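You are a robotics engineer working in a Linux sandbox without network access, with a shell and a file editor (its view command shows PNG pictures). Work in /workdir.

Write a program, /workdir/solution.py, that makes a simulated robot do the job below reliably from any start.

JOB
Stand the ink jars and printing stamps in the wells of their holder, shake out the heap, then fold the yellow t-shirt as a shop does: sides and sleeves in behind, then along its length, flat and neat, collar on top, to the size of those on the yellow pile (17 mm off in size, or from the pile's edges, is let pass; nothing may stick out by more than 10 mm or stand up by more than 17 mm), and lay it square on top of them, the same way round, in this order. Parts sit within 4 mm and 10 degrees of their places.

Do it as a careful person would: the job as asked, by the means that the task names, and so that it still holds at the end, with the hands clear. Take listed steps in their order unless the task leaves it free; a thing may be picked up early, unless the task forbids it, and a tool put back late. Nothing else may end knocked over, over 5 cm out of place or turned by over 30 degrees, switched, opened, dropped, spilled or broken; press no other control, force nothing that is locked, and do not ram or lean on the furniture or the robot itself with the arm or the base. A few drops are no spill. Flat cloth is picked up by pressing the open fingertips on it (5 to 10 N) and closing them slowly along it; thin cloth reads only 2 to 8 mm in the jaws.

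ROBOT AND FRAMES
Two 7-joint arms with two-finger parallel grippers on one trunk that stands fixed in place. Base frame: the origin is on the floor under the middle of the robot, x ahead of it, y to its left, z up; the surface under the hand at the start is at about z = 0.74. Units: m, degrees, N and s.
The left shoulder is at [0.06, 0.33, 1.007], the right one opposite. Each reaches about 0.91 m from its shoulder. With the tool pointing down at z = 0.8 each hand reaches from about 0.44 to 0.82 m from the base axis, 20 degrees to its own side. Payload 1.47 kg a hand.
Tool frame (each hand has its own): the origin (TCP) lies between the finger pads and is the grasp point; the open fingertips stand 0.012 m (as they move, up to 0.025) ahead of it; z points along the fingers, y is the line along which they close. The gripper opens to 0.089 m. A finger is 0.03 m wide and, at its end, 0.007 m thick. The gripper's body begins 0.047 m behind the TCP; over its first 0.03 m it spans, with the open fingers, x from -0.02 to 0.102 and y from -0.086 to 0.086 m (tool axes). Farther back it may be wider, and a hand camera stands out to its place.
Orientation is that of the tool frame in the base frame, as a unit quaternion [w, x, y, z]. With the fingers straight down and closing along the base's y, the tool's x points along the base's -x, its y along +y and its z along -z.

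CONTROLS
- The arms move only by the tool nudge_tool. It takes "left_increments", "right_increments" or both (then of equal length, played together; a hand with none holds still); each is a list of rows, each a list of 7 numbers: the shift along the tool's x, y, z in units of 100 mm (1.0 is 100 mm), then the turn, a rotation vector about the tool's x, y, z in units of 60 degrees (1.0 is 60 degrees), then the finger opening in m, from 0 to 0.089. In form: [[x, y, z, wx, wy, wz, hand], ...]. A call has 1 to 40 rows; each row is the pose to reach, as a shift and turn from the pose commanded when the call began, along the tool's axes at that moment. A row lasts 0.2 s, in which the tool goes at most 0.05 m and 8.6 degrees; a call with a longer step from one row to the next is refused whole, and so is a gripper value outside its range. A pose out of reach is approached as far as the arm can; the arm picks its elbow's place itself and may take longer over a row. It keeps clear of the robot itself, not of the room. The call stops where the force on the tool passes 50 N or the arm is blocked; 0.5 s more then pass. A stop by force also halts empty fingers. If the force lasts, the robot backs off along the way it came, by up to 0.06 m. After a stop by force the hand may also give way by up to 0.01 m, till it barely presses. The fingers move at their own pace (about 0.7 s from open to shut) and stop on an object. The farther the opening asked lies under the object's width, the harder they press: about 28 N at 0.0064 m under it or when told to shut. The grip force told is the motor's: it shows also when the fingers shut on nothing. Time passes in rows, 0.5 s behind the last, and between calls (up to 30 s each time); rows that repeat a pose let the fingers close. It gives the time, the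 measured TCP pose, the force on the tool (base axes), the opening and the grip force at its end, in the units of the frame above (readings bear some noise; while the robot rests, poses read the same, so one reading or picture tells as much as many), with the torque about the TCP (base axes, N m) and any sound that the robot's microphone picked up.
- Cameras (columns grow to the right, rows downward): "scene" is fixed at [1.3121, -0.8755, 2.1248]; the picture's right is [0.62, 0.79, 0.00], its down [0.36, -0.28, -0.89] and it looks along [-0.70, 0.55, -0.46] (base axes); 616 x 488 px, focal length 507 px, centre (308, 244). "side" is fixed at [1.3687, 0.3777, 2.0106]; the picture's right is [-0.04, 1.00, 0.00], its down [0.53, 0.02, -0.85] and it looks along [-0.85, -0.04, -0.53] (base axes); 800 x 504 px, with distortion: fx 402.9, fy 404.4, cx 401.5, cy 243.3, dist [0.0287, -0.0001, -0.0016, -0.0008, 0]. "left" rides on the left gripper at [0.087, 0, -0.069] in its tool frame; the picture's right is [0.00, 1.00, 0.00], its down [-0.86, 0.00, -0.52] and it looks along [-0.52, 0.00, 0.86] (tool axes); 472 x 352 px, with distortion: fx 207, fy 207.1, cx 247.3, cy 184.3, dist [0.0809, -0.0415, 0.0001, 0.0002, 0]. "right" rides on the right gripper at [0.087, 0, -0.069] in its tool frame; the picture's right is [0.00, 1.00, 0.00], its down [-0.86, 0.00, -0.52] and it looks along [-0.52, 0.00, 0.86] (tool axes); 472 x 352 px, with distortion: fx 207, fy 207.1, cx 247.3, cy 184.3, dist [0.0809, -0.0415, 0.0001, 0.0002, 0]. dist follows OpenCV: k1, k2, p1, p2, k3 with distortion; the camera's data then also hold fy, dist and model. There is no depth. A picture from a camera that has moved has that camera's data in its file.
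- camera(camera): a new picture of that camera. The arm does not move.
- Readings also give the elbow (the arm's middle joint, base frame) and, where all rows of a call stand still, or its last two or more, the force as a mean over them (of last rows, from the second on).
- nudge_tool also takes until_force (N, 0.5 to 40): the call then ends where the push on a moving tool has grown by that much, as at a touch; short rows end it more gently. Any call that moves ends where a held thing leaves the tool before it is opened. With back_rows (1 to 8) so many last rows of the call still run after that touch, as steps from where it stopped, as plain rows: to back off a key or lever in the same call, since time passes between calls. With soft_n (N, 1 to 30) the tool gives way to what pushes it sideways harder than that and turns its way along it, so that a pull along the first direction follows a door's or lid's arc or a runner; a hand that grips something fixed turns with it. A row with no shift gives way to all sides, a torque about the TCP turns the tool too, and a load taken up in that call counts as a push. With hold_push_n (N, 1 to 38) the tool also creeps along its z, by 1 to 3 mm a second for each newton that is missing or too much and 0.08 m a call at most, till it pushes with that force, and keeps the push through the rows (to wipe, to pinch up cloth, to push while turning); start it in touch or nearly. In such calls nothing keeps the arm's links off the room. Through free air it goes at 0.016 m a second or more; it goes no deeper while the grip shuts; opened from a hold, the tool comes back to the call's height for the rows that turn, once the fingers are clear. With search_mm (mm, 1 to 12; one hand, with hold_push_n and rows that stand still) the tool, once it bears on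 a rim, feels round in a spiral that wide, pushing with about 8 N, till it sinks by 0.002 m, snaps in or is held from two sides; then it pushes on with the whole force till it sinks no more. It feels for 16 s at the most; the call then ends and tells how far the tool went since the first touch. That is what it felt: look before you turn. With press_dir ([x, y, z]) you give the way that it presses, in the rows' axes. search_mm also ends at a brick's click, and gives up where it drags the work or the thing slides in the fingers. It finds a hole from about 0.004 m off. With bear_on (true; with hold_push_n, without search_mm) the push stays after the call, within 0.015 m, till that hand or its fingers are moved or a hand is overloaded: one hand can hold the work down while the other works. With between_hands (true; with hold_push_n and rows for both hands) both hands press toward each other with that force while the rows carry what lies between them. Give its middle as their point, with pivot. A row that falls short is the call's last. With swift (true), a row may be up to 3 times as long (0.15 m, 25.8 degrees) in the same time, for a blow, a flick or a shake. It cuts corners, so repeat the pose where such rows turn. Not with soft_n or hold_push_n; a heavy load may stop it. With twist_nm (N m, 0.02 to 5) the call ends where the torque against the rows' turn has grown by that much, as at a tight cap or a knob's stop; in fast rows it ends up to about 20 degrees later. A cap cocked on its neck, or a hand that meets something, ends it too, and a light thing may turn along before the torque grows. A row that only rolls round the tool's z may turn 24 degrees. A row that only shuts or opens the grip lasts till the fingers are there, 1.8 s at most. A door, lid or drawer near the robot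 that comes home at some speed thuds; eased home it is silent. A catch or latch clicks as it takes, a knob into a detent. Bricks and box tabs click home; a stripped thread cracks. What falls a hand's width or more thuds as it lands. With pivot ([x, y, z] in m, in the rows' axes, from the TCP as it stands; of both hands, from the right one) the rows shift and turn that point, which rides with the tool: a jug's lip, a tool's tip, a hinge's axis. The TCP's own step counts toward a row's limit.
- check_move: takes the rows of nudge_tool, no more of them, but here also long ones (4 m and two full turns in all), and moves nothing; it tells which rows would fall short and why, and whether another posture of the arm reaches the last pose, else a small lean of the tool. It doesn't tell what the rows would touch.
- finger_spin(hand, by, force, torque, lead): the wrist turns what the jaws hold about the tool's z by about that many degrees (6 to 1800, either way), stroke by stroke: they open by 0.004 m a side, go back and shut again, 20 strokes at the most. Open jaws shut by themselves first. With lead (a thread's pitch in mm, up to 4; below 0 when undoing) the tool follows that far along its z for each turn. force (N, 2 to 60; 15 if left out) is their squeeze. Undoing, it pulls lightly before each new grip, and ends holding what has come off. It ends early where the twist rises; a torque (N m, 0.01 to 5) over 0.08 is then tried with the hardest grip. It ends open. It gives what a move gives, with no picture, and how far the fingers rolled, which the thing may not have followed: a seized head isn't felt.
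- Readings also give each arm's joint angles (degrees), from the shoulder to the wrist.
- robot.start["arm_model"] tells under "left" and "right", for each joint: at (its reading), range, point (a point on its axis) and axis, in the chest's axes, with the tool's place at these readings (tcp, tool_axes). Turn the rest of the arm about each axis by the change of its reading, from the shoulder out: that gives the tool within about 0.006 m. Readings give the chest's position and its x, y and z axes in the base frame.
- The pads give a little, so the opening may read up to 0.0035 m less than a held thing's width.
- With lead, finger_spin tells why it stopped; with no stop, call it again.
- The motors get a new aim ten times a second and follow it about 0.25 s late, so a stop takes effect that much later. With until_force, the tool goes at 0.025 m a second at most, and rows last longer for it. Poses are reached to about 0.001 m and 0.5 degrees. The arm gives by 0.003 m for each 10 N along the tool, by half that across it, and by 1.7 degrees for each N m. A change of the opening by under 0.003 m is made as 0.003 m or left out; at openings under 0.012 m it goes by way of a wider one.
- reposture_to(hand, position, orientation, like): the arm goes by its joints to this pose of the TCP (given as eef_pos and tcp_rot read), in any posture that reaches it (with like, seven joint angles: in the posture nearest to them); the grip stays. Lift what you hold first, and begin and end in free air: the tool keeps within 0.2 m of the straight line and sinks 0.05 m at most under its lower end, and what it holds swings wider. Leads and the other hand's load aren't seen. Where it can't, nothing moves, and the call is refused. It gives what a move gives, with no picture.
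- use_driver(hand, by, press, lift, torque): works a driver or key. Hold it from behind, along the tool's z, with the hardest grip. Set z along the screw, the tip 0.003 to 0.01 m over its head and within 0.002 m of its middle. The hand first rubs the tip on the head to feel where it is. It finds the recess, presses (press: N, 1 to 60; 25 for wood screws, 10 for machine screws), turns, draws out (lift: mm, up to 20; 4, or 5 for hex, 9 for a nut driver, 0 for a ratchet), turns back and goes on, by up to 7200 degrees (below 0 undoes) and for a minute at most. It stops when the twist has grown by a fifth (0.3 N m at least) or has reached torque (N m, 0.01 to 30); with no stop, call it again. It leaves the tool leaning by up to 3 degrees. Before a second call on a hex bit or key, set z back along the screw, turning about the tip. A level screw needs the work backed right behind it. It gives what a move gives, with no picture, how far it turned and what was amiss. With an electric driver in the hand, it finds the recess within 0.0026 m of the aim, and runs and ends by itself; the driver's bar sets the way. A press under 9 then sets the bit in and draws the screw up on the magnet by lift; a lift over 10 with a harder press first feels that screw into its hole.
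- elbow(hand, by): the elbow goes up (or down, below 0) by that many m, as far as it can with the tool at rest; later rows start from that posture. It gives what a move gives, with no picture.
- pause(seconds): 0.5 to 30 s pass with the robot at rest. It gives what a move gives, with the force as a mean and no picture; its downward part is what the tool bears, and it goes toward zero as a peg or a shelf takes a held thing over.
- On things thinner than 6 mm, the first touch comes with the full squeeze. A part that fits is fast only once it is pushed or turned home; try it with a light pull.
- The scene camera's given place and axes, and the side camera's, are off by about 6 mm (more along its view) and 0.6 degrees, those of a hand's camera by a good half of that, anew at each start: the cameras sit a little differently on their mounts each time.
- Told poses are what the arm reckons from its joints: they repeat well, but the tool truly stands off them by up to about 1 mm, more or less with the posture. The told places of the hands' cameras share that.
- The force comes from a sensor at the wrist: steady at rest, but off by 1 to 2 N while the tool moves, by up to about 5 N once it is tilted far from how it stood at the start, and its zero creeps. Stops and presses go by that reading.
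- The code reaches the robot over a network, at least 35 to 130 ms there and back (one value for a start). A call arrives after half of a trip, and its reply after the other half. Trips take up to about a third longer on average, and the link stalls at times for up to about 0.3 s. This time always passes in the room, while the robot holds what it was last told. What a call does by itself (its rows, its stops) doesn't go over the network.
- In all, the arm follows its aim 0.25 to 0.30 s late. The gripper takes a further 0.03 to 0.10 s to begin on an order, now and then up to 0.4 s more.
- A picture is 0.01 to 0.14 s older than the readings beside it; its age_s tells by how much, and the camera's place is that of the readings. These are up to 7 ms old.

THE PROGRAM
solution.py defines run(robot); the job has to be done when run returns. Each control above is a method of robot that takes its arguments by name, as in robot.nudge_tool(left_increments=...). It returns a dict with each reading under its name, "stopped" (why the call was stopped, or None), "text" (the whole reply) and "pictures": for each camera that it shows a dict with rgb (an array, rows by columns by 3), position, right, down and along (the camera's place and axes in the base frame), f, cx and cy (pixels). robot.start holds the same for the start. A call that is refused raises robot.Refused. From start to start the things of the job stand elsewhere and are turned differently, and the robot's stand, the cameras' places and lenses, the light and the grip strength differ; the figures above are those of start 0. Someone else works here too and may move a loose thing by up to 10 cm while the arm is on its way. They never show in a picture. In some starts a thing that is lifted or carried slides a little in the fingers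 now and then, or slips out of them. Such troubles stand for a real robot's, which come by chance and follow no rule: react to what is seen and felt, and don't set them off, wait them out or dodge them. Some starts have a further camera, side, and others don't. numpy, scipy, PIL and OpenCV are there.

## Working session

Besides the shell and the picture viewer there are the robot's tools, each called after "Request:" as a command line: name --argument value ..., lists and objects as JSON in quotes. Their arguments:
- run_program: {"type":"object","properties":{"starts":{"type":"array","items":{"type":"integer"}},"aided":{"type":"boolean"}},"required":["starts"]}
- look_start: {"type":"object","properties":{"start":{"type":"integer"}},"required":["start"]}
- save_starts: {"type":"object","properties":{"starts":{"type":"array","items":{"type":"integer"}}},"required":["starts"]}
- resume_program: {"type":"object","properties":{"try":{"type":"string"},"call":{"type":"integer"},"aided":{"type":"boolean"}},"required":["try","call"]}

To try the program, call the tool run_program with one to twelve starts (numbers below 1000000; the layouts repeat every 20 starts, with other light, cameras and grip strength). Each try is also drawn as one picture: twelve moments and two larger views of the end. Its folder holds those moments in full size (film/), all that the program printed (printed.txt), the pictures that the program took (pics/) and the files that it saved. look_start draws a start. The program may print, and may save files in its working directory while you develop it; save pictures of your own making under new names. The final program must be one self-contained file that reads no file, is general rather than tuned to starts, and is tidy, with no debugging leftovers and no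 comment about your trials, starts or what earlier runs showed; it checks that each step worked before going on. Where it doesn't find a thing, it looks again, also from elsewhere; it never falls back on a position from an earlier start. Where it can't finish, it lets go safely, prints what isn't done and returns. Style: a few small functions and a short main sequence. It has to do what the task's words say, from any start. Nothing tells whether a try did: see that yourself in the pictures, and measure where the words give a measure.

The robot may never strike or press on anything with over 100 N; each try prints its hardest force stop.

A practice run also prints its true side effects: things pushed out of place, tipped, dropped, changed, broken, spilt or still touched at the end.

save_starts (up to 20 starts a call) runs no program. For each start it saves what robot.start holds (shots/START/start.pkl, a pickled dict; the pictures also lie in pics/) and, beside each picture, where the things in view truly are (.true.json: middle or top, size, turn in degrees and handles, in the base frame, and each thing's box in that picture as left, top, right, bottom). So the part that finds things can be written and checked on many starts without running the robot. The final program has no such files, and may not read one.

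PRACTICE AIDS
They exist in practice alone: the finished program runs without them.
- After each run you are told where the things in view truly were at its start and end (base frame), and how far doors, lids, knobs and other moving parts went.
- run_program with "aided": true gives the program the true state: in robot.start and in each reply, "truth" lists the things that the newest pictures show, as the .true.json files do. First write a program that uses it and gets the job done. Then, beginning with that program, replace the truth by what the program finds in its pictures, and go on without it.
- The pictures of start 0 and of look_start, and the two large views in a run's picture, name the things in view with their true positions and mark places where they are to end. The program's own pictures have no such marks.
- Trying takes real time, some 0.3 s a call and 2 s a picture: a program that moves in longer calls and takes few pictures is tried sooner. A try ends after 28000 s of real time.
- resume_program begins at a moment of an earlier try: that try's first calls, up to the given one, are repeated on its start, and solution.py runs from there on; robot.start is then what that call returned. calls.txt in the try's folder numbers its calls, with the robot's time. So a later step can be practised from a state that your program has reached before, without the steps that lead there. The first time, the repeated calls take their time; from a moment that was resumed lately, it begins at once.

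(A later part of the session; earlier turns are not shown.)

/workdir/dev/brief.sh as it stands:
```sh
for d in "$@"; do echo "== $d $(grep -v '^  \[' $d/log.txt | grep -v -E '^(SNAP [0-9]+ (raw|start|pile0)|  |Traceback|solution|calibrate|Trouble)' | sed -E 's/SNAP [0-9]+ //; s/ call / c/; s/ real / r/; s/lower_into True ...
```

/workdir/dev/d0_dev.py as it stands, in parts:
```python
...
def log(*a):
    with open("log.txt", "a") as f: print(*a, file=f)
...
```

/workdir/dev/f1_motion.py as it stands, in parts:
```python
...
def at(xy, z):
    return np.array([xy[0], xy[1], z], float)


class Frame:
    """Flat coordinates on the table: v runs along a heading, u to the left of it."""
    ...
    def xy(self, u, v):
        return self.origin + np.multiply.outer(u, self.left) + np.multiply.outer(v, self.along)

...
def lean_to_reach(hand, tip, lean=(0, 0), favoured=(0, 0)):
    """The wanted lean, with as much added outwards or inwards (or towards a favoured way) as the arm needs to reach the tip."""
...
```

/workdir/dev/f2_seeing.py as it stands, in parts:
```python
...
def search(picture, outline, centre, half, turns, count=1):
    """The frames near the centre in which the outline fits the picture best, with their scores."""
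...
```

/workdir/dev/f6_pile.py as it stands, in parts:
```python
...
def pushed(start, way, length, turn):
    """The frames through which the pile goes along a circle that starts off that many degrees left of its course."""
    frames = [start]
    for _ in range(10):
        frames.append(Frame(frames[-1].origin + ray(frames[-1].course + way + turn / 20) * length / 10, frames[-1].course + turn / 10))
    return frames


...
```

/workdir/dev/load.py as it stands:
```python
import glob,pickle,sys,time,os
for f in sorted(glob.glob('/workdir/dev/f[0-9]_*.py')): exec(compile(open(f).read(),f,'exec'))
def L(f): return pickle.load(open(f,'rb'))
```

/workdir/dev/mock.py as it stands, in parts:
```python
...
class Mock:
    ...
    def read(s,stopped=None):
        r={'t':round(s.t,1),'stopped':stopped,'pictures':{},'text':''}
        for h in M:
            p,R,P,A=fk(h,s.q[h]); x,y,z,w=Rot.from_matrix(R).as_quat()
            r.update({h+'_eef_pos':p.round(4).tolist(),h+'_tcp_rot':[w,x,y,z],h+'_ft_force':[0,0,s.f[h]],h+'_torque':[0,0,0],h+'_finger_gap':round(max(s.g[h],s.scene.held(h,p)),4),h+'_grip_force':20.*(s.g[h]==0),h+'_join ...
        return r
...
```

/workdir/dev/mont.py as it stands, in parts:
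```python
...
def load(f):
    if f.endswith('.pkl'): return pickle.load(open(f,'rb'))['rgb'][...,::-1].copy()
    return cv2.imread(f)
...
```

Request:
run_program --starts '[2,4,7,8,9,10,0,1,3,5,16,17]' --aided true

```text
start 2: the program ran to its end; ended at 279 s after 151 calls; force stops 0; side effects: printed tee is still touched; picture: runs/016_start2/film.png
truly, at the start (base frame, m): fabric ink jar middle [0.315, 0.128, 0.775], turned -90.0 degrees; fabric ink jar middle [0.383, 0.14, 0.775], turned -90.0 degrees; fabric ink jar middle [0.451, 0.128, 0.775], turned -90.0 degrees; printing stamp middle [0.516, 0.133, 0.767], turned -90.0 degrees; printing stamp middle [0.572, 0.133, 0.767], turned -90.0 degrees; yellow t-shirt middle [0.317, -0.151, 0.772], its own corners (two of the hem, then the upper outer ends) [[0.396, -0.147, 0.741], [0.324, -0.156, 0.741], [0.268, -0.053, 0.741], [0.372, -0.228, 0.741]], the middle of its top edge [0.233, -0.129, 0.745], 21% lying open; ink holder middle [0.44, 0.246, 0.757], turned -90.0 degrees; ink board middle [0.44, 0.188, 0.748], turned -90.0 degrees
truly, at the end (base frame, m): fabric ink jar middle [0.325, 0.246, 0.781], turned -91.0 degrees; fabric ink jar middle [0.387, 0.246, 0.781], turned -90.0 degrees; fabric ink jar middle [0.449, 0.246, 0.781], turned -100.0 degrees; printing stamp middle [0.508, 0.245, 0.773], turned -90.0 degrees; printing stamp middle [0.561, 0.245, 0.773], turned -89.0 degrees; yellow t-shirt middle [0.479, -0.112, 0.984], its own corners (two of the hem, then the upper outer ends) [[0.259, -0.072, 0.858], [0.265, -0.126, 1.066], [0.6, -0.171, 0.978], [0.585, -0.092, 0.775]], the middle of its top edge [0.667, -0.121, 1.02], 17% lying open
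EXC Trouble('an arm fell short of its goal')

start 4: the program ran to its end; ended at 307 s after 175 calls; force stops 0; side effects: printed tee is still touched; picture: runs/016_start4/film.png
truly, at the start (base frame, m): fabric ink jar middle [0.315, 0.128, 0.775], turned -90.0 degrees; fabric ink jar middle [0.383, 0.14, 0.775], turned -90.0 degrees; fabric ink jar middle [0.451, 0.128, 0.775], turned -90.0 degrees; printing stamp middle [0.516, 0.133, 0.767], turned -90.0 degrees; printing stamp middle [0.572, 0.133, 0.767], turned -90.0 degrees; yellow t-shirt middle [0.317, -0.151, 0.772], its own corners (two of the hem, then the upper outer ends) [[0.396, -0.147, 0.741], [0.324, -0.156, 0.741], [0.268, -0.053, 0.741], [0.372, -0.228, 0.741]], the middle of its top edge [0.233, -0.129, 0.745], 21% lying open; ink holder middle [0.44, 0.246, 0.757], turned -90.0 degrees; ink board middle [0.44, 0.188, 0.748], turned -90.0 degrees
truly, at the end (base frame, m): fabric ink jar middle [0.323, 0.245, 0.781], turned -95.0 degrees; fabric ink jar middle [0.385, 0.244, 0.781], turned -90.0 degrees; fabric ink jar middle [0.448, 0.247, 0.781], turned -90.0 degrees; printing stamp middle [0.508, 0.245, 0.773], turned -90.0 degrees; printing stamp middle [0.562, 0.246, 0.773], turned -91.0 degrees; yellow t-shirt middle [0.467, -0.117, 0.982], its own corners (two of the hem, then the upper outer ends) [[0.24, -0.098, 0.862], [0.285, -0.13, 1.055], [0.588, -0.141, 0.985], [0.563, -0.103, 0.771]], the middle of its top edge [0.651, -0.125, 1.012], 15% lying open
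EXC Trouble('an arm fell short of its goal')

start 7: the program ran to its end; ended at 242 s after 136 calls; force stops 0; side effects: printed tee is still touched; picture: runs/016_start7/film.png
truly, at the start (base frame, m): fabric ink jar middle [0.315, 0.128, 0.775], turned -90.0 degrees; fabric ink jar middle [0.383, 0.14, 0.775], turned -90.0 degrees; fabric ink jar middle [0.451, 0.128, 0.775], turned -90.0 degrees; printing stamp middle [0.516, 0.133, 0.767], turned -90.0 degrees; printing stamp middle [0.572, 0.133, 0.767], turned -90.0 degrees; yellow t-shirt middle [0.317, -0.151, 0.772], its own corners (two of the hem, then the upper outer ends) [[0.396, -0.147, 0.741], [0.324, -0.156, 0.741], [0.268, -0.053, 0.741], [0.372, -0.228, 0.741]], the middle of its top edge [0.233, -0.129, 0.745], 21% lying open; ink holder middle [0.44, 0.246, 0.757], turned -90.0 degrees; ink board middle [0.44, 0.188, 0.748], turned -90.0 degrees
truly, at the end (base frame, m): fabric ink jar middle [0.323, 0.244, 0.781], turned -90.0 degrees; fabric ink jar middle [0.384, 0.245, 0.781], turned -90.0 degrees; fabric ink jar middle [0.447, 0.245, 0.781], turned -90.0 degrees; printing stamp middle [0.507, 0.246, 0.773], turned -91.0 degrees; printing stamp middle [0.562, 0.246, 0.773], turned -90.0 degrees; yellow t-shirt middle [0.471, -0.114, 0.984], its own corners (two of the hem, then the upper outer ends) [[0.25, -0.108, 0.865], [0.263, -0.126, 1.072], [0.597, -0.138, 0.963], [0.574, -0.087, 0.777]], the middle of its top edge [0.658, -0.117, 1.023], 16% lying open
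EXC Trouble('an arm fell short of its goal')

start 8: the program ran to its end; ended at 255 s after 136 calls; force stops 0; side effects: printed tee is still touched; picture: runs/016_start8/film.png
truly, at the start (base frame, m): fabric ink jar middle [0.315, 0.128, 0.775], turned -90.0 degrees; fabric ink jar middle [0.383, 0.14, 0.775], turned -90.0 degrees; fabric ink jar middle [0.451, 0.128, 0.775], turned -90.0 degrees; printing stamp middle [0.516, 0.133, 0.767], turned -90.0 degrees; printing stamp middle [0.572, 0.133, 0.767], turned -90.0 degrees; yellow t-shirt middle [0.317, -0.151, 0.772], its own corners (two of the hem, then the upper outer ends) [[0.396, -0.147, 0.741], [0.324, -0.156, 0.741], [0.268, -0.053, 0.741], [0.372, -0.228, 0.741]], the middle of its top edge [0.233, -0.129, 0.745], 21% lying open; ink holder middle [0.44, 0.246, 0.757], turned -90.0 degrees; ink board middle [0.44, 0.188, 0.748], turned -90.0 degrees
truly, at the end (base frame, m): fabric ink jar middle [0.323, 0.245, 0.781], turned -90.0 degrees; fabric ink jar middle [0.384, 0.247, 0.781], turned -90.0 degrees; fabric ink jar middle [0.448, 0.246, 0.781], turned -90.0 degrees; printing stamp middle [0.508, 0.245, 0.773], turned -89.0 degrees; printing stamp middle [0.561, 0.246, 0.773], turned -91.0 degrees; yellow t-shirt middle [0.475, -0.117, 0.986], its own corners (two of the hem, then the upper outer ends) [[0.253, -0.106, 0.867], [0.28, -0.122, 1.054], [0.594, -0.146, 0.967], [0.574, -0.092, 0.779]], the middle of its top edge [0.663, -0.117, 1.021], 15% lying open
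EXC Trouble('an arm fell short of its goal')

start 9: the program ran to its end; ended at 251 s after 136 calls; force stops 0; side effects: printed tee is still touched; picture: runs/016_start9/film.png
truly, at the start (base frame, m): fabric ink jar middle [0.315, 0.128, 0.775], turned -90.0 degrees; fabric ink jar middle [0.383, 0.14, 0.775], turned -90.0 degrees; fabric ink jar middle [0.451, 0.128, 0.775], turned -90.0 degrees; printing stamp middle [0.516, 0.133, 0.767], turned -90.0 degrees; printing stamp middle [0.572, 0.133, 0.767], turned -90.0 degrees; yellow t-shirt middle [0.317, -0.151, 0.772], its own corners (two of the hem, then the upper outer ends) [[0.396, -0.147, 0.741], [0.324, -0.156, 0.741], [0.268, -0.053, 0.741], [0.372, -0.228, 0.741]], the middle of its top edge [0.233, -0.129, 0.745], 21% lying open; ink holder middle [0.44, 0.246, 0.757], turned -90.0 degrees; ink board middle [0.44, 0.188, 0.748], turned -90.0 degrees
truly, at the end (base frame, m): fabric ink jar middle [0.323, 0.247, 0.781], turned -89.0 degrees; fabric ink jar middle [0.385, 0.246, 0.781], turned -90.0 degrees; fabric ink jar middle [0.448, 0.247, 0.781], turned -90.0 degrees; printing stamp middle [0.508, 0.245, 0.773], turned -90.0 degrees; printing stamp middle [0.561, 0.245, 0.773], turned -90.0 degrees; yellow t-shirt middle [0.471, -0.115, 0.982], its own corners (two of the hem, then the upper outer ends) [[0.251, -0.092, 0.859], [0.274, -0.12, 1.055], [0.603, -0.143, 0.978], [0.567, -0.103, 0.771]], the middle of its top edge [0.66, -0.113, 1.012], 15% lying open
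EXC Trouble('an arm fell short of its goal')

start 10: the program ran to its end; ended at 260 s after 151 calls; force stops 0; side effects: printed tee is still touched; picture: runs/016_start10/film.png
truly, at the start (base frame, m): fabric ink jar middle [0.315, 0.128, 0.775], turned -90.0 degrees; fabric ink jar middle [0.383, 0.14, 0.775], turned -90.0 degrees; fabric ink jar middle [0.451, 0.128, 0.775], turned -90.0 degrees; printing stamp middle [0.516, 0.133, 0.767], turned -90.0 degrees; printing stamp middle [0.572, 0.133, 0.767], turned -90.0 degrees; yellow t-shirt middle [0.317, -0.151, 0.772], its own corners (two of the hem, then the upper outer ends) [[0.396, -0.147, 0.741], [0.324, -0.156, 0.741], [0.268, -0.053, 0.741], [0.372, -0.228, 0.741]], the middle of its top edge [0.233, -0.129, 0.745], 21% lying open; ink holder middle [0.44, 0.246, 0.757], turned -90.0 degrees; ink board middle [0.44, 0.188, 0.748], turned -90.0 degrees
truly, at the end (base frame, m): fabric ink jar middle [0.324, 0.245, 0.781], turned -91.0 degrees; fabric ink jar middle [0.385, 0.245, 0.781], turned -90.0 degrees; fabric ink jar middle [0.447, 0.245, 0.781], turned -90.0 degrees; printing stamp middle [0.507, 0.246, 0.773], turned -91.0 degrees; printing stamp middle [0.561, 0.247, 0.773], turned -90.0 degrees; yellow t-shirt middle [0.477, -0.113, 0.984], its own corners (two of the hem, then the upper outer ends) [[0.256, -0.093, 0.86], [0.261, -0.131, 1.067], [0.597, -0.142, 0.97], [0.581, -0.085, 0.779]], the middle of its top edge [0.658, -0.125, 1.023], 16% lying open
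EXC Trouble('an arm fell short of its goal')

start 0: the program ran to its end; ended at 359 s after 190 calls; force stops 0; side effects: none; picture: runs/016_start0/film.png
truly, at the start (base frame, m): fabric ink jar middle [0.315, 0.128, 0.775], turned -90.0 degrees; fabric ink jar middle [0.383, 0.14, 0.775], turned -90.0 degrees; fabric ink jar middle [0.451, 0.128, 0.775], turned -90.0 degrees; printing stamp middle [0.516, 0.133, 0.767], turned -90.0 degrees; printing stamp middle [0.572, 0.133, 0.767], turned -90.0 degrees; yellow t-shirt middle [0.323, -0.133, 0.772], its own corners (two of the hem, then the upper outer ends) [[0.244, -0.138, 0.741], [0.316, -0.129, 0.741], [0.372, -0.231, 0.741], [0.268, -0.056, 0.741]], the middle of its top edge [0.407, -0.155, 0.745], 21% lying open; ink holder middle [0.44, 0.246, 0.757], turned -90.0 degrees; ink board middle [0.44, 0.188, 0.748], turned -90.0 degrees
truly, at the end (base frame, m): fabric ink jar middle [0.324, 0.246, 0.781], turned -91.0 degrees; fabric ink jar middle [0.384, 0.246, 0.781], turned -90.0 degrees; fabric ink jar middle [0.448, 0.246, 0.781], turned -90.0 degrees; printing stamp middle [0.507, 0.246, 0.773], turned -88.0 degrees; printing stamp middle [0.561, 0.247, 0.773], turned -90.0 degrees; yellow t-shirt middle [0.551, -0.664, 0.798], its own corners (two of the hem, then the upper outer ends) [[0.543, -0.563, 0.784], [0.593, -0.648, 0.783], [0.56, -0.676, 0.813], [0.494, -0.617, 0.792]], the middle of its top edge [0.627, -0.609, 0.794], 27% lying open; folded yellow t-shirt middle [0.561, -0.653, 0.771], turned -57.0 degrees; folded yellow t-shirt middle [0.558, -0.66, 0.75], turned -58.0 degrees; ink holder middle [0.44, 0.246, 0.757], turned -90.0 degrees; ink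 board middle [0.44, 0.188, 0.748], turned -90.0 degrees

start 1: the program ran to its end; ended at 521 s after 295 calls; force stops 0; side effects: none; picture: runs/016_start1/film.png
truly, at the start (base frame, m): fabric ink jar middle [0.315, 0.128, 0.775], turned -90.0 degrees; fabric ink jar middle [0.383, 0.14, 0.775], turned -90.0 degrees; fabric ink jar middle [0.451, 0.128, 0.775], turned -90.0 degrees; printing stamp middle [0.516, 0.133, 0.767], turned -90.0 degrees; printing stamp middle [0.572, 0.133, 0.767], turned -90.0 degrees; yellow t-shirt middle [0.323, -0.133, 0.772], its own corners (two of the hem, then the upper outer ends) [[0.244, -0.138, 0.741], [0.316, -0.129, 0.741], [0.372, -0.231, 0.741], [0.268, -0.056, 0.741]], the middle of its top edge [0.407, -0.155, 0.745], 21% lying open; ink holder middle [0.44, 0.246, 0.757], turned -90.0 degrees; ink board middle [0.44, 0.188, 0.748], turned -90.0 degrees
truly, at the end (base frame, m): fabric ink jar middle [0.324, 0.247, 0.781], turned -90.0 degrees; fabric ink jar middle [0.386, 0.246, 0.781], turned -89.0 degrees; fabric ink jar middle [0.454, 0.151, 0.767], turned -153.0 degrees; printing stamp middle [0.507, 0.245, 0.773], turned -90.0 degrees; printing stamp middle [0.561, 0.246, 0.773], turned -91.0 degrees; yellow t-shirt middle [0.549, -0.178, 0.746], its own corners (two of the hem, then the upper outer ends) [[0.627, -0.043, 0.748], [0.687, -0.283, 0.751], [0.478, -0.415, 0.751], [0.421, 0.023, 0.741]], the middle of its top edge [0.359, -0.202, 0.745], 81% lying open; type leaflet middle [0.909, 0.108, 0.873], turned -90.0 degrees; ink board middle [0.44, 0.188, 0.748], turned -90.0 degrees; ink holder middle [0.44, 0.246, 0.757], turned -90.0 degrees; folded yellow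 t-shirt middle [0.603, -0.646, 0.771], turned -63.0 degrees; folded yellow t-shirt middle [0.599, -0.647, 0.75], turned -65.0 degrees
EXC Trouble('the shirt does not lie flat')

start 3: the program ran to its end; ended at 398 s after 211 calls; force stops 0; side effects: none; picture: runs/016_start3/film.png
truly, at the start (base frame, m): fabric ink jar middle [0.315, 0.128, 0.775], turned -90.0 degrees; fabric ink jar middle [0.383, 0.14, 0.775], turned -90.0 degrees; fabric ink jar middle [0.451, 0.128, 0.775], turned -90.0 degrees; printing stamp middle [0.516, 0.133, 0.767], turned -90.0 degrees; printing stamp middle [0.572, 0.133, 0.767], turned -90.0 degrees; yellow t-shirt middle [0.323, -0.133, 0.772], its own corners (two of the hem, then the upper outer ends) [[0.244, -0.138, 0.741], [0.316, -0.129, 0.741], [0.372, -0.231, 0.741], [0.268, -0.056, 0.741]], the middle of its top edge [0.407, -0.155, 0.745], 21% lying open; ink board middle [0.44, 0.188, 0.748], turned -90.0 degrees; ink holder middle [0.44, 0.246, 0.757], turned -90.0 degrees
truly, at the end (base frame, m): fabric ink jar middle [0.325, 0.245, 0.781], turned -90.0 degrees; fabric ink jar middle [0.387, 0.245, 0.781], turned -90.0 degrees; fabric ink jar middle [0.448, 0.247, 0.781], turned -90.0 degrees; printing stamp middle [0.507, 0.245, 0.773], turned -88.0 degrees; printing stamp middle [0.56, 0.246, 0.773], turned -90.0 degrees; yellow t-shirt middle [0.586, -0.724, 0.789], its own corners (two of the hem, then the upper outer ends) [[0.684, -0.627, 0.742], [0.605, -0.731, 0.783], [0.561, -0.819, 0.741], [0.514, -0.589, 0.741]], the middle of its top edge [0.657, -0.737, 0.801], 33% lying open; folded yellow t-shirt middle [0.586, -0.723, 0.771], turned -93.0 degrees; folded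 yellow t-shirt middle [0.585, -0.724, 0.75], turned -95.0 degrees; ink holder middle [0.44, 0.246, 0.757], turned -90.0 degrees; ink board middle [0.44, 0.188, 0.748], turned -90.0 degrees

start 5: the program ran to its end; ended at 441 s after 238 calls; force stops 0; side effects: none; picture: runs/016_start5/film.png
truly, at the start (base frame, m): fabric ink jar middle [0.315, 0.128, 0.775], turned -90.0 degrees; fabric ink jar middle [0.383, 0.14, 0.775], turned -90.0 degrees; fabric ink jar middle [0.451, 0.128, 0.775], turned -90.0 degrees; printing stamp middle [0.516, 0.133, 0.767], turned -90.0 degrees; printing stamp middle [0.572, 0.133, 0.767], turned -90.0 degrees; yellow t-shirt middle [0.323, -0.133, 0.772], its own corners (two of the hem, then the upper outer ends) [[0.244, -0.138, 0.741], [0.316, -0.129, 0.741], [0.372, -0.231, 0.741], [0.268, -0.056, 0.741]], the middle of its top edge [0.407, -0.155, 0.745], 21% lying open; ink holder middle [0.44, 0.246, 0.757], turned -90.0 degrees; ink board middle [0.44, 0.188, 0.748], turned -90.0 degrees
truly, at the end (base frame, m): fabric ink jar middle [0.324, 0.246, 0.781], turned -90.0 degrees; fabric ink jar middle [0.385, 0.245, 0.781], turned -90.0 degrees; fabric ink jar middle [0.449, 0.245, 0.781], turned -90.0 degrees; printing stamp middle [0.507, 0.246, 0.773], turned -90.0 degrees; printing stamp middle [0.562, 0.245, 0.773], turned -89.0 degrees; yellow t-shirt middle [0.551, -0.722, 0.789], its own corners (two of the hem, then the upper outer ends) [[0.664, -0.645, 0.756], [0.63, -0.835, 0.768], [0.535, -0.779, 0.796], [0.504, -0.554, 0.749]], the middle of its top edge [0.645, -0.714, 0.788], 36% lying open; folded yellow t-shirt middle [0.571, -0.727, 0.771], turned -100.0 degrees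; folded yellow t-shirt middle [0.566, -0.73, 0.75], turned -102.0 degrees; ink holder middle [0.441, 0.246, 0.757], turned -90.0 degrees; ink board middle [0.44, 0.188, 0.748], turned -90.0 degrees

start 16: the program ran to its end; ended at 405 s after 222 calls; force stops 0; side effects: tee pile was pushed out of place; picture: runs/016_start16/film.png
truly, at the start (base frame, m): fabric ink jar middle [0.315, 0.128, 0.775], turned -90.0 degrees; fabric ink jar middle [0.383, 0.14, 0.775], turned -90.0 degrees; fabric ink jar middle [0.451, 0.128, 0.775], turned -90.0 degrees; printing stamp middle [0.516, 0.133, 0.767], turned -90.0 degrees; printing stamp middle [0.572, 0.133, 0.767], turned -90.0 degrees; yellow t-shirt middle [0.323, -0.133, 0.772], its own corners (two of the hem, then the upper outer ends) [[0.244, -0.138, 0.741], [0.316, -0.129, 0.741], [0.372, -0.231, 0.741], [0.268, -0.056, 0.741]], the middle of its top edge [0.407, -0.155, 0.745], 21% lying open; ink holder middle [0.44, 0.246, 0.757], turned -90.0 degrees; ink board middle [0.44, 0.188, 0.748], turned -90.0 degrees
truly, at the end (base frame, m): fabric ink jar middle [0.325, 0.247, 0.781], turned -87.0 degrees; fabric ink jar middle [0.387, 0.246, 0.781], turned -90.0 degrees; fabric ink jar middle [0.449, 0.247, 0.781], turned -85.0 degrees; printing stamp middle [0.509, 0.246, 0.773], turned -90.0 degrees; printing stamp middle [0.563, 0.246, 0.773], turned -89.0 degrees; yellow t-shirt middle [0.761, -0.664, 0.767], its own corners (two of the hem, then the upper outer ends) [[0.782, -0.547, 0.742], [0.836, -0.609, 0.748], [0.928, -0.738, 0.786], [0.666, -0.608, 0.765]], the middle of its top edge [0.8, -0.618, 0.757], 33% lying open; ink holder middle [0.441, 0.246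, 0.757], turned -90.0 degrees; folded yellow t-shirt middle [0.921, -0.652, 0.771], turned -32.0 degrees; folded yellow t-shirt middle [0.913, -0.693, 0.75], turned -55.0 degrees; ink board middle [0.441, 0.188, 0.748], turned -90.0 degrees

start 17: the program ran to its end; ended at 405 s after 218 calls; force stops 0; side effects: none; picture: runs/016_start17/film.png
truly, at the start (base frame, m): fabric ink jar middle [0.315, 0.128, 0.775], turned -90.0 degrees; fabric ink jar middle [0.383, 0.14, 0.775], turned -90.0 degrees; fabric ink jar middle [0.451, 0.128, 0.775], turned -90.0 degrees; printing stamp middle [0.516, 0.133, 0.767], turned -90.0 degrees; printing stamp middle [0.572, 0.133, 0.767], turned -90.0 degrees; yellow t-shirt middle [0.323, -0.133, 0.772], its own corners (two of the hem, then the upper outer ends) [[0.244, -0.137, 0.741], [0.316, -0.128, 0.741], [0.372, -0.231, 0.741], [0.268, -0.056, 0.741]], the middle of its top edge [0.407, -0.155, 0.745], 21% lying open; ink holder middle [0.44, 0.246, 0.757], turned -90.0 degrees; ink board middle [0.44, 0.188, 0.748], turned -90.0 degrees
truly, at the end (base frame, m): fabric ink jar middle [0.448, 0.246, 0.781], turned -90.0 degrees; fabric ink jar middle [0.385, 0.246, 0.781], turned -91.0 degrees; fabric ink jar middle [0.324, 0.246, 0.781], turned -90.0 degrees; printing stamp middle [0.508, 0.247, 0.773], turned -90.0 degrees; printing stamp middle [0.562, 0.246, 0.773], turned -89.0 degrees; yellow t-shirt middle [0.493, -0.168, 0.75], its own corners (two of the hem, then the upper outer ends) [[0.726, -0.292, 0.747], [0.665, -0.069, 0.757], [0.372, -0.015, 0.744], [0.41, -0.319, 0.781]], the middle of its top edge [0.317, -0.162, 0.742], 71% lying open; type leaflet middle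 [0.909, 0.108, 0.873], turned -90.0 degrees; ink board middle [0.44, 0.188, 0.748], turned -90.0 degrees; ink holder middle [0.44, 0.246, 0.757], turned -90.0 degrees; folded yellow t-shirt middle [0.533, -0.637, 0.771], turned -59.0 degrees; folded yellow t-shirt middle [0.529, -0.639, 0.75], turned -62.0 degrees
EXC Trouble('the shirt does not lie flat')
```

```bash
cd /workdir; grep "^  \[" runs/016_start7/log.txt | tail -3 | sed -E 's/ T\[[^]]*\]//g' | cut -c1-220; grep TEXT runs/016_start7/log.txt | tail -2;  grep -o "call.*" runs/016_start7/calls.txt | tail -1; tail -1 runs/016_start7/calls.txt | cut -c1-200; for s in 0 1 3 5 16 17; do echo "== $s"; sed -n '/heap/,$p' runs/016_start$s/log.txt > /tmp/log.txt; sh dev/brief.sh /tmp | cut -c1-900; done; H=0.3 python3 dev/sheet.py v/a.png 255 1530 $(for s in 0 1 3 5 16 17; do ls runs/016_start$s/shot_*_B.pkl | head -1; done) / $(for s in 0 3 5 16; do ls runs/016_start$s/shot_*_S2.pkl; done) $(ls runs/016_start{1,17}/shot_*_B.pkl | sed -n '2,4p;7,9p')
```

```text
  [134 7s t=233.2 ] L[0.6639,-0.0644,0.7687] g0.0328 F[-0.4,0.8,5.3] q[29,65,9,51,-9,61,-135] R[0.3177,-0.1134,0.7666] g0.0319 F[-1.0,-0.7,7.1] q[35,1,5,157,0,22,32]
  [135 25s t=235.4 ] L[0.6649,-0.0692,0.7683] g0.0028 F[-0.6,0.8,5.2] q[29,66,9,49,-9,62,-135] R[0.3188,-0.1178,0.7671] g0.0048 F[0.2,1.2,4.7] q[34,0,5,157,0,22,30]
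  [136 59s t=241.5 ] L[0.2934,-0.1083,1.132] g0.0025 F[0.1,-0.4,-0.2] q[44,6,19,84,-1,91,59] R[0.6279,-0.123,1.1335] g0.0039 F[-0.7,0.0,0.5] q[31,31,-20,49,10,98,-165]
  TEXT t: 241.5 left_eef_pos: [0.2934, -0.1083, 1.132] left_tcp_rot: [0.003, 0.999, -0.038, -0.002] left_ft_force: [0.1, -0.4, -0.2] left_torque: [0.04, -0.01, -0.06] left_finger_gap: 0.0025 left_grip_force: 28.0 left_joint angles: [44.3, 5.5, 18.9, 83.6, -1.4, 91.0,
136 241.5 s nudge_tool
== 0
== /tmp heap c94 0.851 r201|heap c97 0.851 r207|draw_taut 0.421|A c113 0.782 r614|find_hem (0.565,-0.217,177.6)|is_face_up False|lay_by_hem True|B c128 0.775 r836|find_hem (0.282,-0.089,349.0)|is_face_up True|draw_taut 0.341|S c144 0.783 r1056|see_strip (patch,(0.277,-0.009,-3.8))|S2 c149 0.783 r1061|see_pile (0.558,-0.657,35.4)|way_in (0.32,-20,0.0)|push c158 0.783 r1087|see_pile (0.422,-0.369,17.5)|take_shoulders (0.051,0.339)|P1 c176 0.845 r1259|P2 c184 0.838 r1314|push c190 0.838 r1371|see_pile (0.557,-0.651,34.5)|
== 1
== /tmp heap c195 0.851 r435|heap c198 0.851 r440|draw_taut 0.420|A c214 0.777 r779|find_hem (0.555,-0.210,178.9)|is_face_up False|lay_by_hem False|B c229 0.778 r960|find_hem (0.283,-0.085,348.3)|is_face_up True|lay_by_hem True|B c243 0.775 r1108|find_hem (0.266,-0.085,348.6)|is_face_up True|lay_by_hem True|B c257 0.772 r1238|find_hem (0.270,-0.087,350.5)|is_face_up True|lay_by_hem True|B c271 0.775 r1357|find_hem (0.255,-0.077,345.5)|is_face_up True|lay_by_hem True|B c285 0.776 r1466|find_hem (0.262,-0.081,347.2)|is_face_up False|lay_by_hem True|<run_path>.Trouble: the shirt does not lie flat||
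== 3
== /tmp heap c99 0.851 r210|heap c102 0.851 r216|draw_taut 0.422|A c118 0.775 r590|find_hem (0.559,-0.210,179.5)|is_face_up False|lay_by_hem True|B c133 0.777 r776|find_hem (0.269,-0.089,351.4)|is_face_up True|lay_by_hem True|B c147 0.772 r946|find_hem (0.255,-0.079,348.6)|is_face_up True|draw_taut 0.330|S c162 0.784 r1090|see_strip (patch,(0.271,-0.028,0.8))|S2 c167 0.784 r1095|see_pile (0.580,-0.718,-3.6)|way_in (0.38,35,0.0)|push c179 0.784 r1127|see_pile (0.488,-0.356,36.4)|take_shoulders (0.044,0.340)|P1 c197 0.833 r1292|P2 c205 0.829 r1344|push c211 0.829 r1437|see_pile (0.596,-0.719,-2.7)|
== 5
== /tmp heap c140 0.851 r312|heap c143 0.851 r317|draw_taut 0.420|A c158 0.776 r672|find_hem (0.528,-0.169,182.1)|is_face_up False|lay_by_hem True|B c174 0.773 r859|find_hem (0.256,-0.082,346.4)|is_face_up True|draw_taut 0.350|S c189 0.772 r1026|see_strip (patch,(0.264,-0.020,-1.5))|S2 c194 0.772 r1031|see_pile (0.570,-0.721,-10.1)|way_in (0.395,40,0.0)|push c206 0.772 r1060|see_pile (0.503,-0.340,33.0)|take_shoulders (0.047,0.369)|P1 c224 0.83 r1241|P2 c232 0.818 r1303|push c238 0.819 r1399|see_pile (0.571,-0.715,-17.4)|
== 16
== /tmp heap c117 0.851 r247|heap c120 0.851 r252|draw_taut 0.421|A c135 0.779 r589|find_hem (0.567,-0.211,178.1)|is_face_up False|lay_by_hem True|B c150 0.788 r783|find_hem (0.269,-0.087,350.3)|is_face_up True|draw_taut 0.332|S c166 0.787 r957|see_strip (patch,(0.267,-0.022,-1.8))|S2 c171 0.787 r963|see_pile (0.688,-0.717,-15.1)|way_in (0.44,55,0.0)|push c183 0.787 r999|push c186 0.787 r1002|see_pile (0.568,-0.112,54.5)|take_shoulders (0.041,0.353)|P1 c204 0.818 r1170|P2 c212 0.817 r1203|push c219 0.818 r1321|push c222 0.818 r1324|see_pile (0.782,-0.667,0.0)|
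== 17
== /tmp heap c118 0.851 r247|heap c121 0.851 r252|draw_taut 0.421|A c136 0.772 r644|find_hem (0.523,-0.164,182.6)|is_face_up False|lay_by_hem False|B c150 0.777 r826|find_hem (0.298,-0.079,347.5)|is_face_up True|lay_by_hem False|B c164 0.772 r974|find_hem (0.300,-0.085,341.6)|is_face_up False|lay_by_hem False|B c178 0.795 r1110|find_hem (0.692,-0.152,195.0)|is_face_up False|lay_by_hem False|B c193 0.781 r1245|find_hem (0.399,-0.284,68.3)|is_face_up True|lay_by_hem True|B c207 0.771 r1391|find_hem (0.461,0.068,257.8)|is_face_up True|lay_by_hem False|<run_path>.Trouble: the shirt does not lie flat||
```

View /workdir/v/a.png

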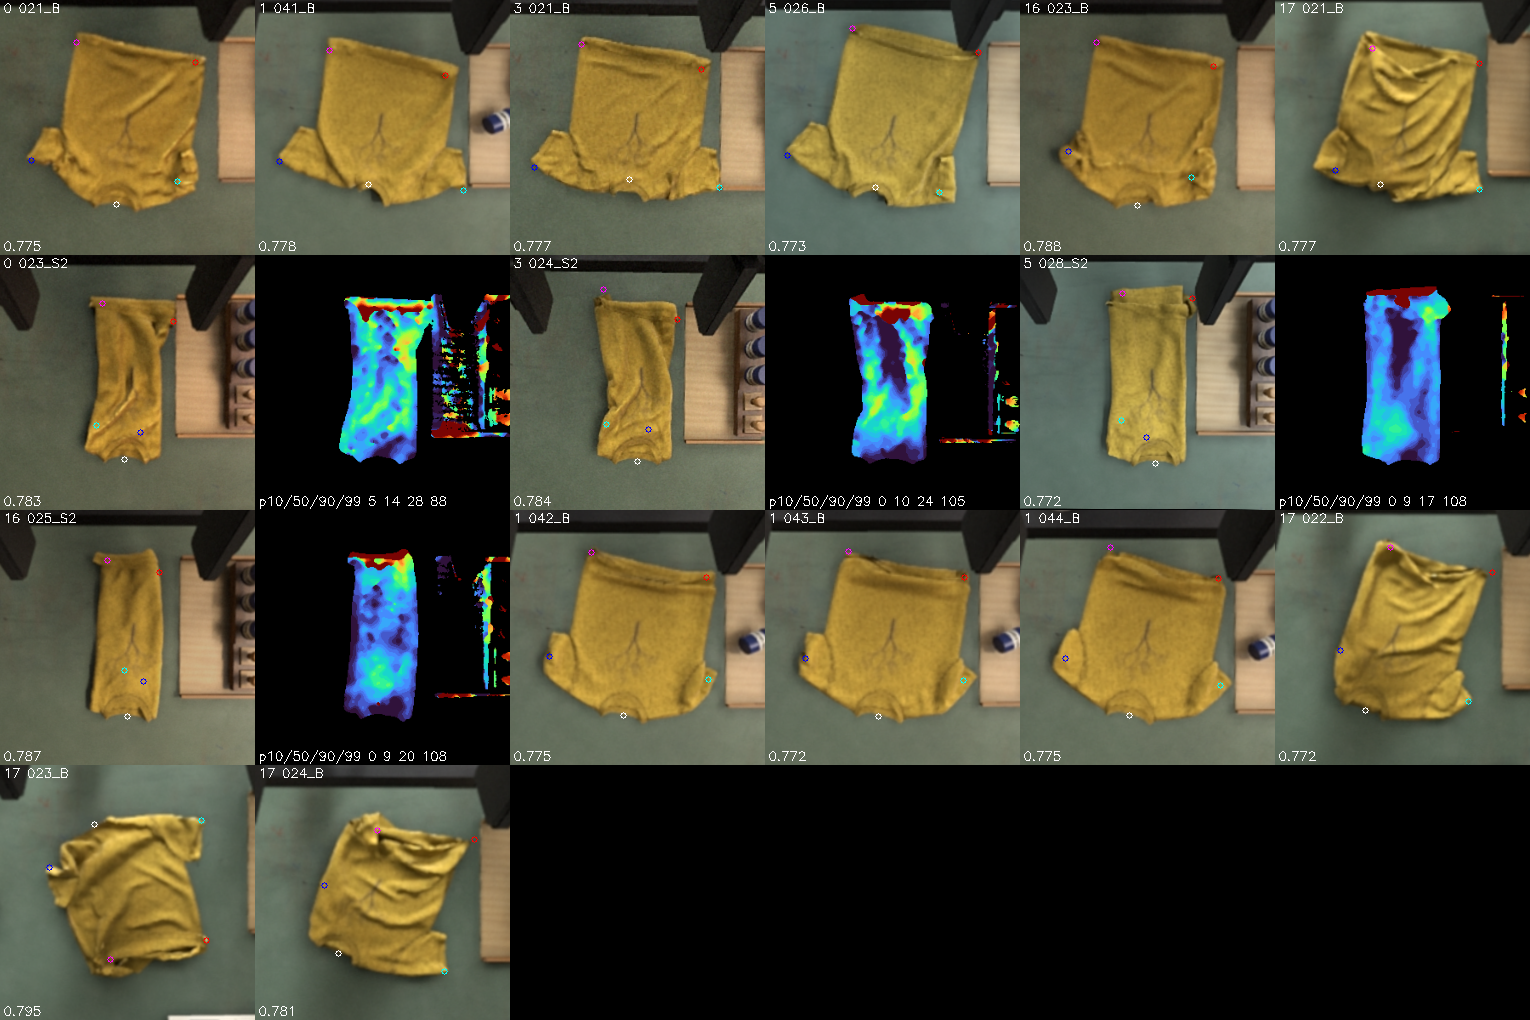

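```bash
cd /workdir; H=0.3 python3 dev/sheet.py v/b.png 255 1530 $(for s in 2 4 7 8 9 10; do ls runs/016_start$s/shot_*_B.pkl | head -1; done);  NOH=1 H=0.22 python3 dev/sheet.py v/c.png 255 1530 $(for s in 0 3 5 16; do ls runs/016_start$s/shot_*_P1.pkl; done) $(ls runs/016_start16/shot_*_push.pkl | head -2); python3 -c "
import cv2,numpy as np
cv2.imwrite('v/a.png',np.vstack([cv2.imread('v/b.png'),cv2.imread('v/c.png')]))"
for s in 0 3 5 16; do echo $s $(grep -B4 "^take_sh" runs/016_start$s/log.txt | grep -o " g0[.0-9]*" | tail -4); done; for s in 2 4 7 8 9 10; do echo $s $(grep "^  \[" runs/016_start$s/log.txt | tail -2| grep -o " g0[.0-9]*" | tail -4) $(grep -B4 "^lay_by" runs/016_start$s/log.txt | grep -o " g0[.0-9]*" | head -2); done
python3 - <<'E'
exec(open('/workdir/dev/load.py').read())
print(pickle.load(open('/workdir/shots/0/start.pkl','rb'))['arm_model']['right']['range'])
for f in sorted(glob.glob('/workdir/runs/016_start1/shot_*raw*.pkl'))[:22]:
    p=L(f); print(f[-22:-4],p['call'],[(np.round(t['centre'],3).tolist(),t['tilt']) for t in p['all'] if 'jar' in t['name'] and t['centre'][0]>0.42])
E
```

```text
0 g0.0046 g0.0049 g0.0046 g0.0049
3 g0.0051 g0.004 g0.0021 g0.0036
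5 g0.0029 g0.0043 g0.0029 g0.004
16 g0.0021 g0.0036 g0.0021 g0.0036
2 g0.0043 g0.0043 g0.0035 g0.0041 g0.0049 g0.0032
4 g0.0049 g0.0046 g0.0046 g0.0042 g0.0042 g0.0027
7 g0.0028 g0.0048 g0.0025 g0.0039 g0.0053 g0.0036
8 g0.0048 g0.0037 g0.0041 g0.0031 g0.0037 g0.0051
9 g0.0047 g0.0043 g0.0036 g0.004 g0.004 g0.0047
10 g0.0043 g0.004 g0.0037 g0.0037 g0.0043 g0.0047
[[-175.0, 175.0], [-116.0, 118.0], [-175.0, 175.0], [-3.0, 181.0], [-175.0, 175.0], [-95.0, 178.0], [-175.0, 175.0]]
/shot_001_rawstart 3 [([0.451, 0.128, 0.775], 0)]
/shot_002_rawstart 5 [([0.451, 0.128, 0.775], 0)]
/shot_003_rawstart 7 [([0.451, 0.128, 0.775], 0)]
/shot_005_rawstart 13 [([0.451, 0.128, 0.775], 0)]
/shot_006_rawstart 16 [([0.451, 0.128, 0.775], 0)]
1/shot_007_rawpart 28 [([0.451, 0.128, 0.775], 0)]
1/shot_008_rawpart 31 [([0.451, 0.128, 0.775], 0)]
1/shot_009_rawpart 38 [([0.451, 0.128, 0.775], 0)]
1/shot_010_rawpart 44 [([0.451, 0.128, 0.775], 0)]
1/shot_011_rawpart 47 [([0.451, 0.128, 0.775], 0)]
1/shot_012_rawpart 54 [([0.451, 0.128, 0.775], 0)]
1/shot_013_rawpart 60 [([0.451, 0.128, 0.775], 0)]
1/shot_014_rawpart 63 [([0.451, 0.128, 0.775], 0)]
hot_015_rawbadpart 72 [([0.443, 0.18, 0.767], 89)]
hot_016_rawbadpart 75 [([0.443, 0.18, 0.767], 89)]
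hot_017_rawbadpart 83 [([0.446, 0.175, 0.767], 89)]
hot_018_rawbadpart 86 [([0.446, 0.175, 0.767], 89)]
1/shot_019_rawpart 98 [([0.446, 0.175, 0.767], 89)]
1/shot_020_rawpart 100 [([0.446, 0.175, 0.767], 89)]
1/shot_021_rawpart 103 [([0.446, 0.175, 0.767], 89)]
hot_022_rawbadpart 110 [([0.446, 0.175, 0.767], 89)]
hot_023_rawbadpart 113 [([0.446, 0.175, 0.767], 89)]
```

View /workdir/v/a.png

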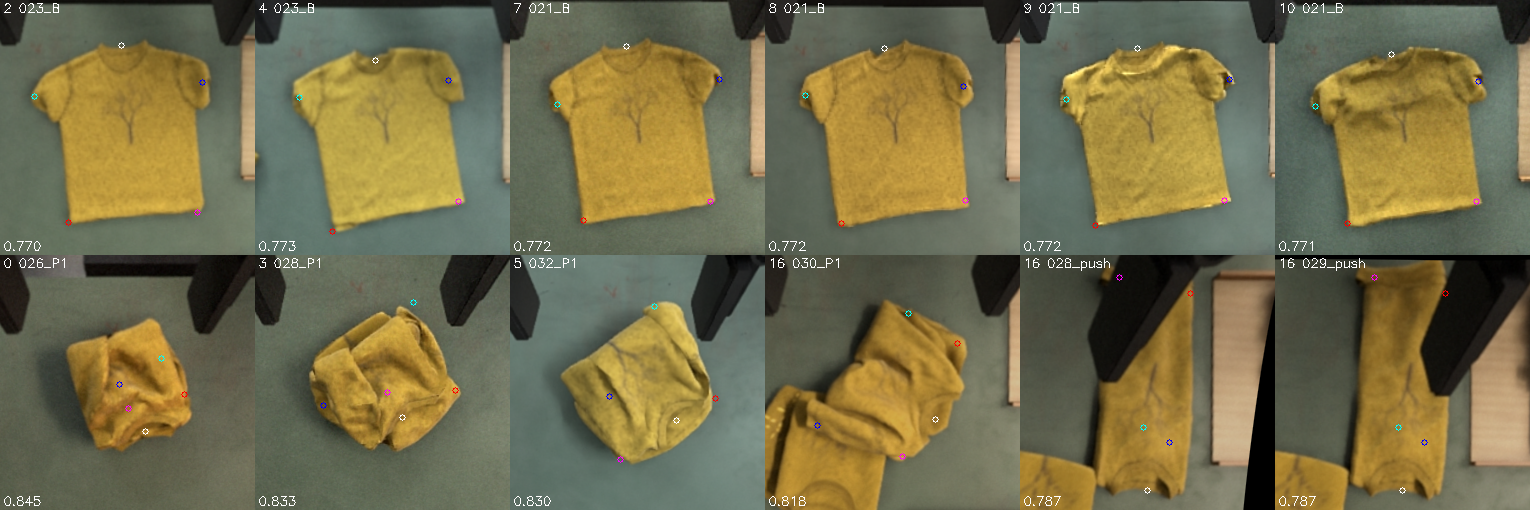

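```bash
cd /workdir; grep -E "^  \[(6[6-9]|7[01]) " -A0 runs/016_start1/log.txt | sed -E 's/ T\[[^]]*\] q\[[^]]*\]//g' | cut -c1-200; for d in runs/016_*; do echo $d $(grep -c "lower_into False" $d/log.txt) $(grep TROUBLE $d/log.txt | grep -v fold_sides| cut -c9-70 | head -3 | tr '\n' '|'); done; grep -E "^  \[(17[89]|18[0-2]) " runs/016_start16/log.txt | cut -c1-200;  python3 - <<'E'
exec(open('/workdir/dev/load.py').read())
for f in sorted(glob.glob('/workdir/runs/016_start16/shot_*p[iu]*.pkl')):
    p=L(f); print(f[-22:-4],p['call'],[(np.round(t['centre'],3).tolist(),t['yaw']+90) for t in p['all'] if 'folded' in t['name']])
E
```

```text
  [66 1s t=106.2 ] L[0.4495,0.1274,0.8339] g0.0688 F[-0.2,-0.3,-0.3]
  [67 2s t=108.9 ] L[0.4501,0.1271,0.8013] g0.0688 F[0.0,-0.3,0.4]
  [68 3s t=110.4 ] L[0.45,0.1266,0.8074] g0.0447 F[0.2,0.0,0.2]
  [69 2s t=111.9 stopped in row 5 (left hand): the held thing left the tool; the comman] L[0.4475,0.2085,0.8438] g0.0 F[0.4,-0.5,0.2]
--
  [70 2s t=113.7 ] L[0.4467,0.2089,0.9052] g0.016 F[0.1,-0.1,-0.1]
  [71 3s t=116.7 ] L[0.4402,0.2562,0.958] g0.016 F[0.2,-0.5,-0.2]
runs/016_start0 0
runs/016_start1 0 seat 69 stopped in row 5 (left hand): the held thing left the |seat 80 the jar is not in the fingers|seat 107 the fingers met something beside the jar|
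runs/016_start10 0
runs/016_start16 0 seat 89 the jar is not in the fingers|
runs/016_start17 0
runs/016_start2 0 seat 72 stopped in row 6 (left hand): the held thing left the |
runs/016_start3 0
runs/016_start4 0 seat 95 the jar is not in the fingers|
runs/016_start5 1 seat 35 the fingers met something beside the stamp|
runs/016_start7 0
runs/016_start8 0
runs/016_start9 0
  [178 4s t=312.6 ] R[0.6821,-0.843,0.9107] g0.0884 F[0.3,-0.5,-0.2] T[0.04,0.0,0.0] q[-28,62,-20,44,1,50,71]
  [179 13s t=320.6 ] R[0.6955,-0.3706,0.7655] g0.0884 F[3.8,-6.1,10.4] T[0.15,-0.36,-0.22] q[-8,47,5,82,0,52,46]
  [180 3s t=322.2 ] R[0.7013,-0.3792,0.8835] g0.0884 F[0.3,-0.2,-0.1] T[0.03,0.04,-0.02] q[-8,43,4,68,0,73,45]
  [181 1s t=323.2 ] R[0.7013,-0.3795,0.8942] g0.0884 F[-0.1,0.1,-0.3] T[-0.03,-0.03,0.0] q[-8,43,4,67,0,74,45]
  [182 2s t=325.2 ] R[0.5517,-0.3034,1.0561] g0.0884 F[0.0,0.0,-0.4] T[-0.01,-0.03,0.02] q[-9,-16,12,127,2,43,2]
t16/shot_026_pile0 174 [([0.69, -0.718, 0.771], -16.0), ([0.688, -0.715, 0.75], -18.0)]
t16/shot_027_pile0 177 [([0.69, -0.718, 0.771], -16.0), ([0.688, -0.715, 0.75], -18.0)]
rt16/shot_028_push 183 [([0.705, -0.232, 0.771], -12.0), ([0.705, -0.308, 0.75], -30.0)]
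rt16/shot_029_push 186 [([0.705, -0.232, 0.771], -12.0), ([0.705, -0.308, 0.75], -30.0)]
rt16/shot_032_push 219 [([0.921, -0.652, 0.771], 58.0), ([0.913, -0.693, 0.75], 35.0)]
rt16/shot_033_push 222 [([0.921, -0.652, 0.771], 58.0), ([0.913, -0.693, 0.75], 35.0)]
```

```bash
cd /workdir; python3 - <<'E'
exec(open('/workdir/dev/load.py').read())
import re
for d in sorted(glob.glob('/workdir/runs/01[3456]_*')):
    lg=open(d+'/log.txt').read(); m=re.search(r'way_in \(([^)]*)\)',lg)
    if not m: continue
    plan=[float(x) for x in m.group(1).split(',')]; S=[]
    for f in sorted(glob.glob(d+'/shot_*_p[iu]*.pkl')):
        t=sorted([t for t in L(f)['all'] if 'folded' in t['name']],key=lambda t:t['centre'][2])
        if len(t)==2: S.append((f,t))
    p0=[t for f,t in S if 'pile0' in f]; pu=[t for f,t in S if 'push' in f]
    if not p0 or not pu: continue
    a,b,c=p0[-1],pu[0],pu[-1]; fr=Frame(a[1]['centre'][:2],a[1]['yaw']+90); e=pushed(fr,90,plan[0],plan[1])[-1]
    tip=at(fr.xy(-.128,np.clip(plan[1]/1400,-.03,.03)),.7435); ln=lean_to_reach('right',tip,4*fr.left,-fr.left)
    off=lambda t:round(1000*np.linalg.norm(np.subtract(t[1]['centre'][:2],t[0]['centre'][:2])))
    print(d[-11:].replace('start',''),np.round([*fr.origin,fr.course],2),plan,'lean',round(ln@fr.left),round(ln@fr.along),'off',off(a),off(b),off(c),'err',np.round(1000*(b[1]['centre'][:2]-e.origin)),round(b[1]['yaw']+90-e.course),'back',round(1000*np.linalg.norm(np.subtract(c[1]['centre'],a[1]['centre']))),round(c[1]['yaw']-a[1]['yaw']))
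E
```

```text
013_10 [  0.64  -0.7  -13.  ] [0.335, 45.0, 0.0] lean -12 10 off 2 8 4 err [-12.  -1.] 6 back 6 1
013_15 [  0.66  -0.64 -10.  ] [0.305, 25.0, 0.2] lean -5 5 off 2 1 9 err [-12.  -1.] 5 back 4 -2
/013_2 [  0.58  -0.71 -10.  ] [0.32, 40.0, 0.0] lean -4 4 off 2 7 7 err [-10.   1.] 4 back 317 44
/015_0 [ 0.56 -0.66 34.  ] [0.32, -20.0, 0.0] lean -1 1 off 4 2 8 err [-7. -4.] 3 back 4 -2
015_10 [  0.64  -0.7  -13.  ] [0.35, 20.0, 0.24] lean -9 8 off 2 4 8 err [-7.  0.] 4 back 366 26
015_12 [ 0.57 -0.75  3.  ] [0.38, 25.0, 0.0] lean -12 6 off 5 5 3 err [-10.  -2.] 5 back 4 0
015_15 [  0.66  -0.64 -10.  ] [0.305, 20.0, 0.24] lean -4 5 off 2 4 11 err [-5. -0.] 4 back 21 -1
015_16 [  0.69  -0.72 -16.  ] [0.38, 30.0, 0.24] lean -21 16 off 4 63 15 err [80. 26.] -37 back 63 21
015_17 [ 0.53 -0.64 31.  ] [0.245, -10.0, 0.0] lean 4 0 off 4 4 4 err [-2. -9.] 2 back 237 -8
/015_2 [  0.58  -0.71 -10.  ] [0.32, 40.0, 0.0] lean -4 4 off 2 8 8 err [-9. -1.] 5 back 314 45
/015_7 [  0.45  -0.68 -16.  ] [0.275, 40.0, 0.0] lean 4 0 off 4 8 1 err [-4. -1.] 4 back 5 0
/015_8 [ 0.66 -0.7  21.  ] [0.335, 10.0, 0.0] lean -24 8 off 5 7 3 err [-12.  -1.] 5 back 2 0
/015_9 [  0.62  -0.66 -19.  ] [0.29, 50.0, 0.0] lean 1 2 off 5 6 3 err [-9. -0.] 5 back 1 -1
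/016_0 [ 0.56 -0.66 34.  ] [0.32, -20.0, 0.0] lean -1 1 off 4 2 8 err [-5. -3.] 3 back 6 -1
016_16 [  0.69  -0.72 -16.  ] [0.44, 55.0, 0.0] lean -23 18 off 4 76 42 err [99. 71.] -51 back 240 74
/016_3 [ 0.58 -0.72 -4.  ] [0.38, 35.0, 0.0] lean -7 5 off 1 6 1 err [-4. -1.] 5 back 8 1
/016_5 [  0.57  -0.72 -11.  ] [0.395, 40.0, 0.0] lean -4 4 off 2 7 6 err [-5. -1.] 4 back 6 1
```

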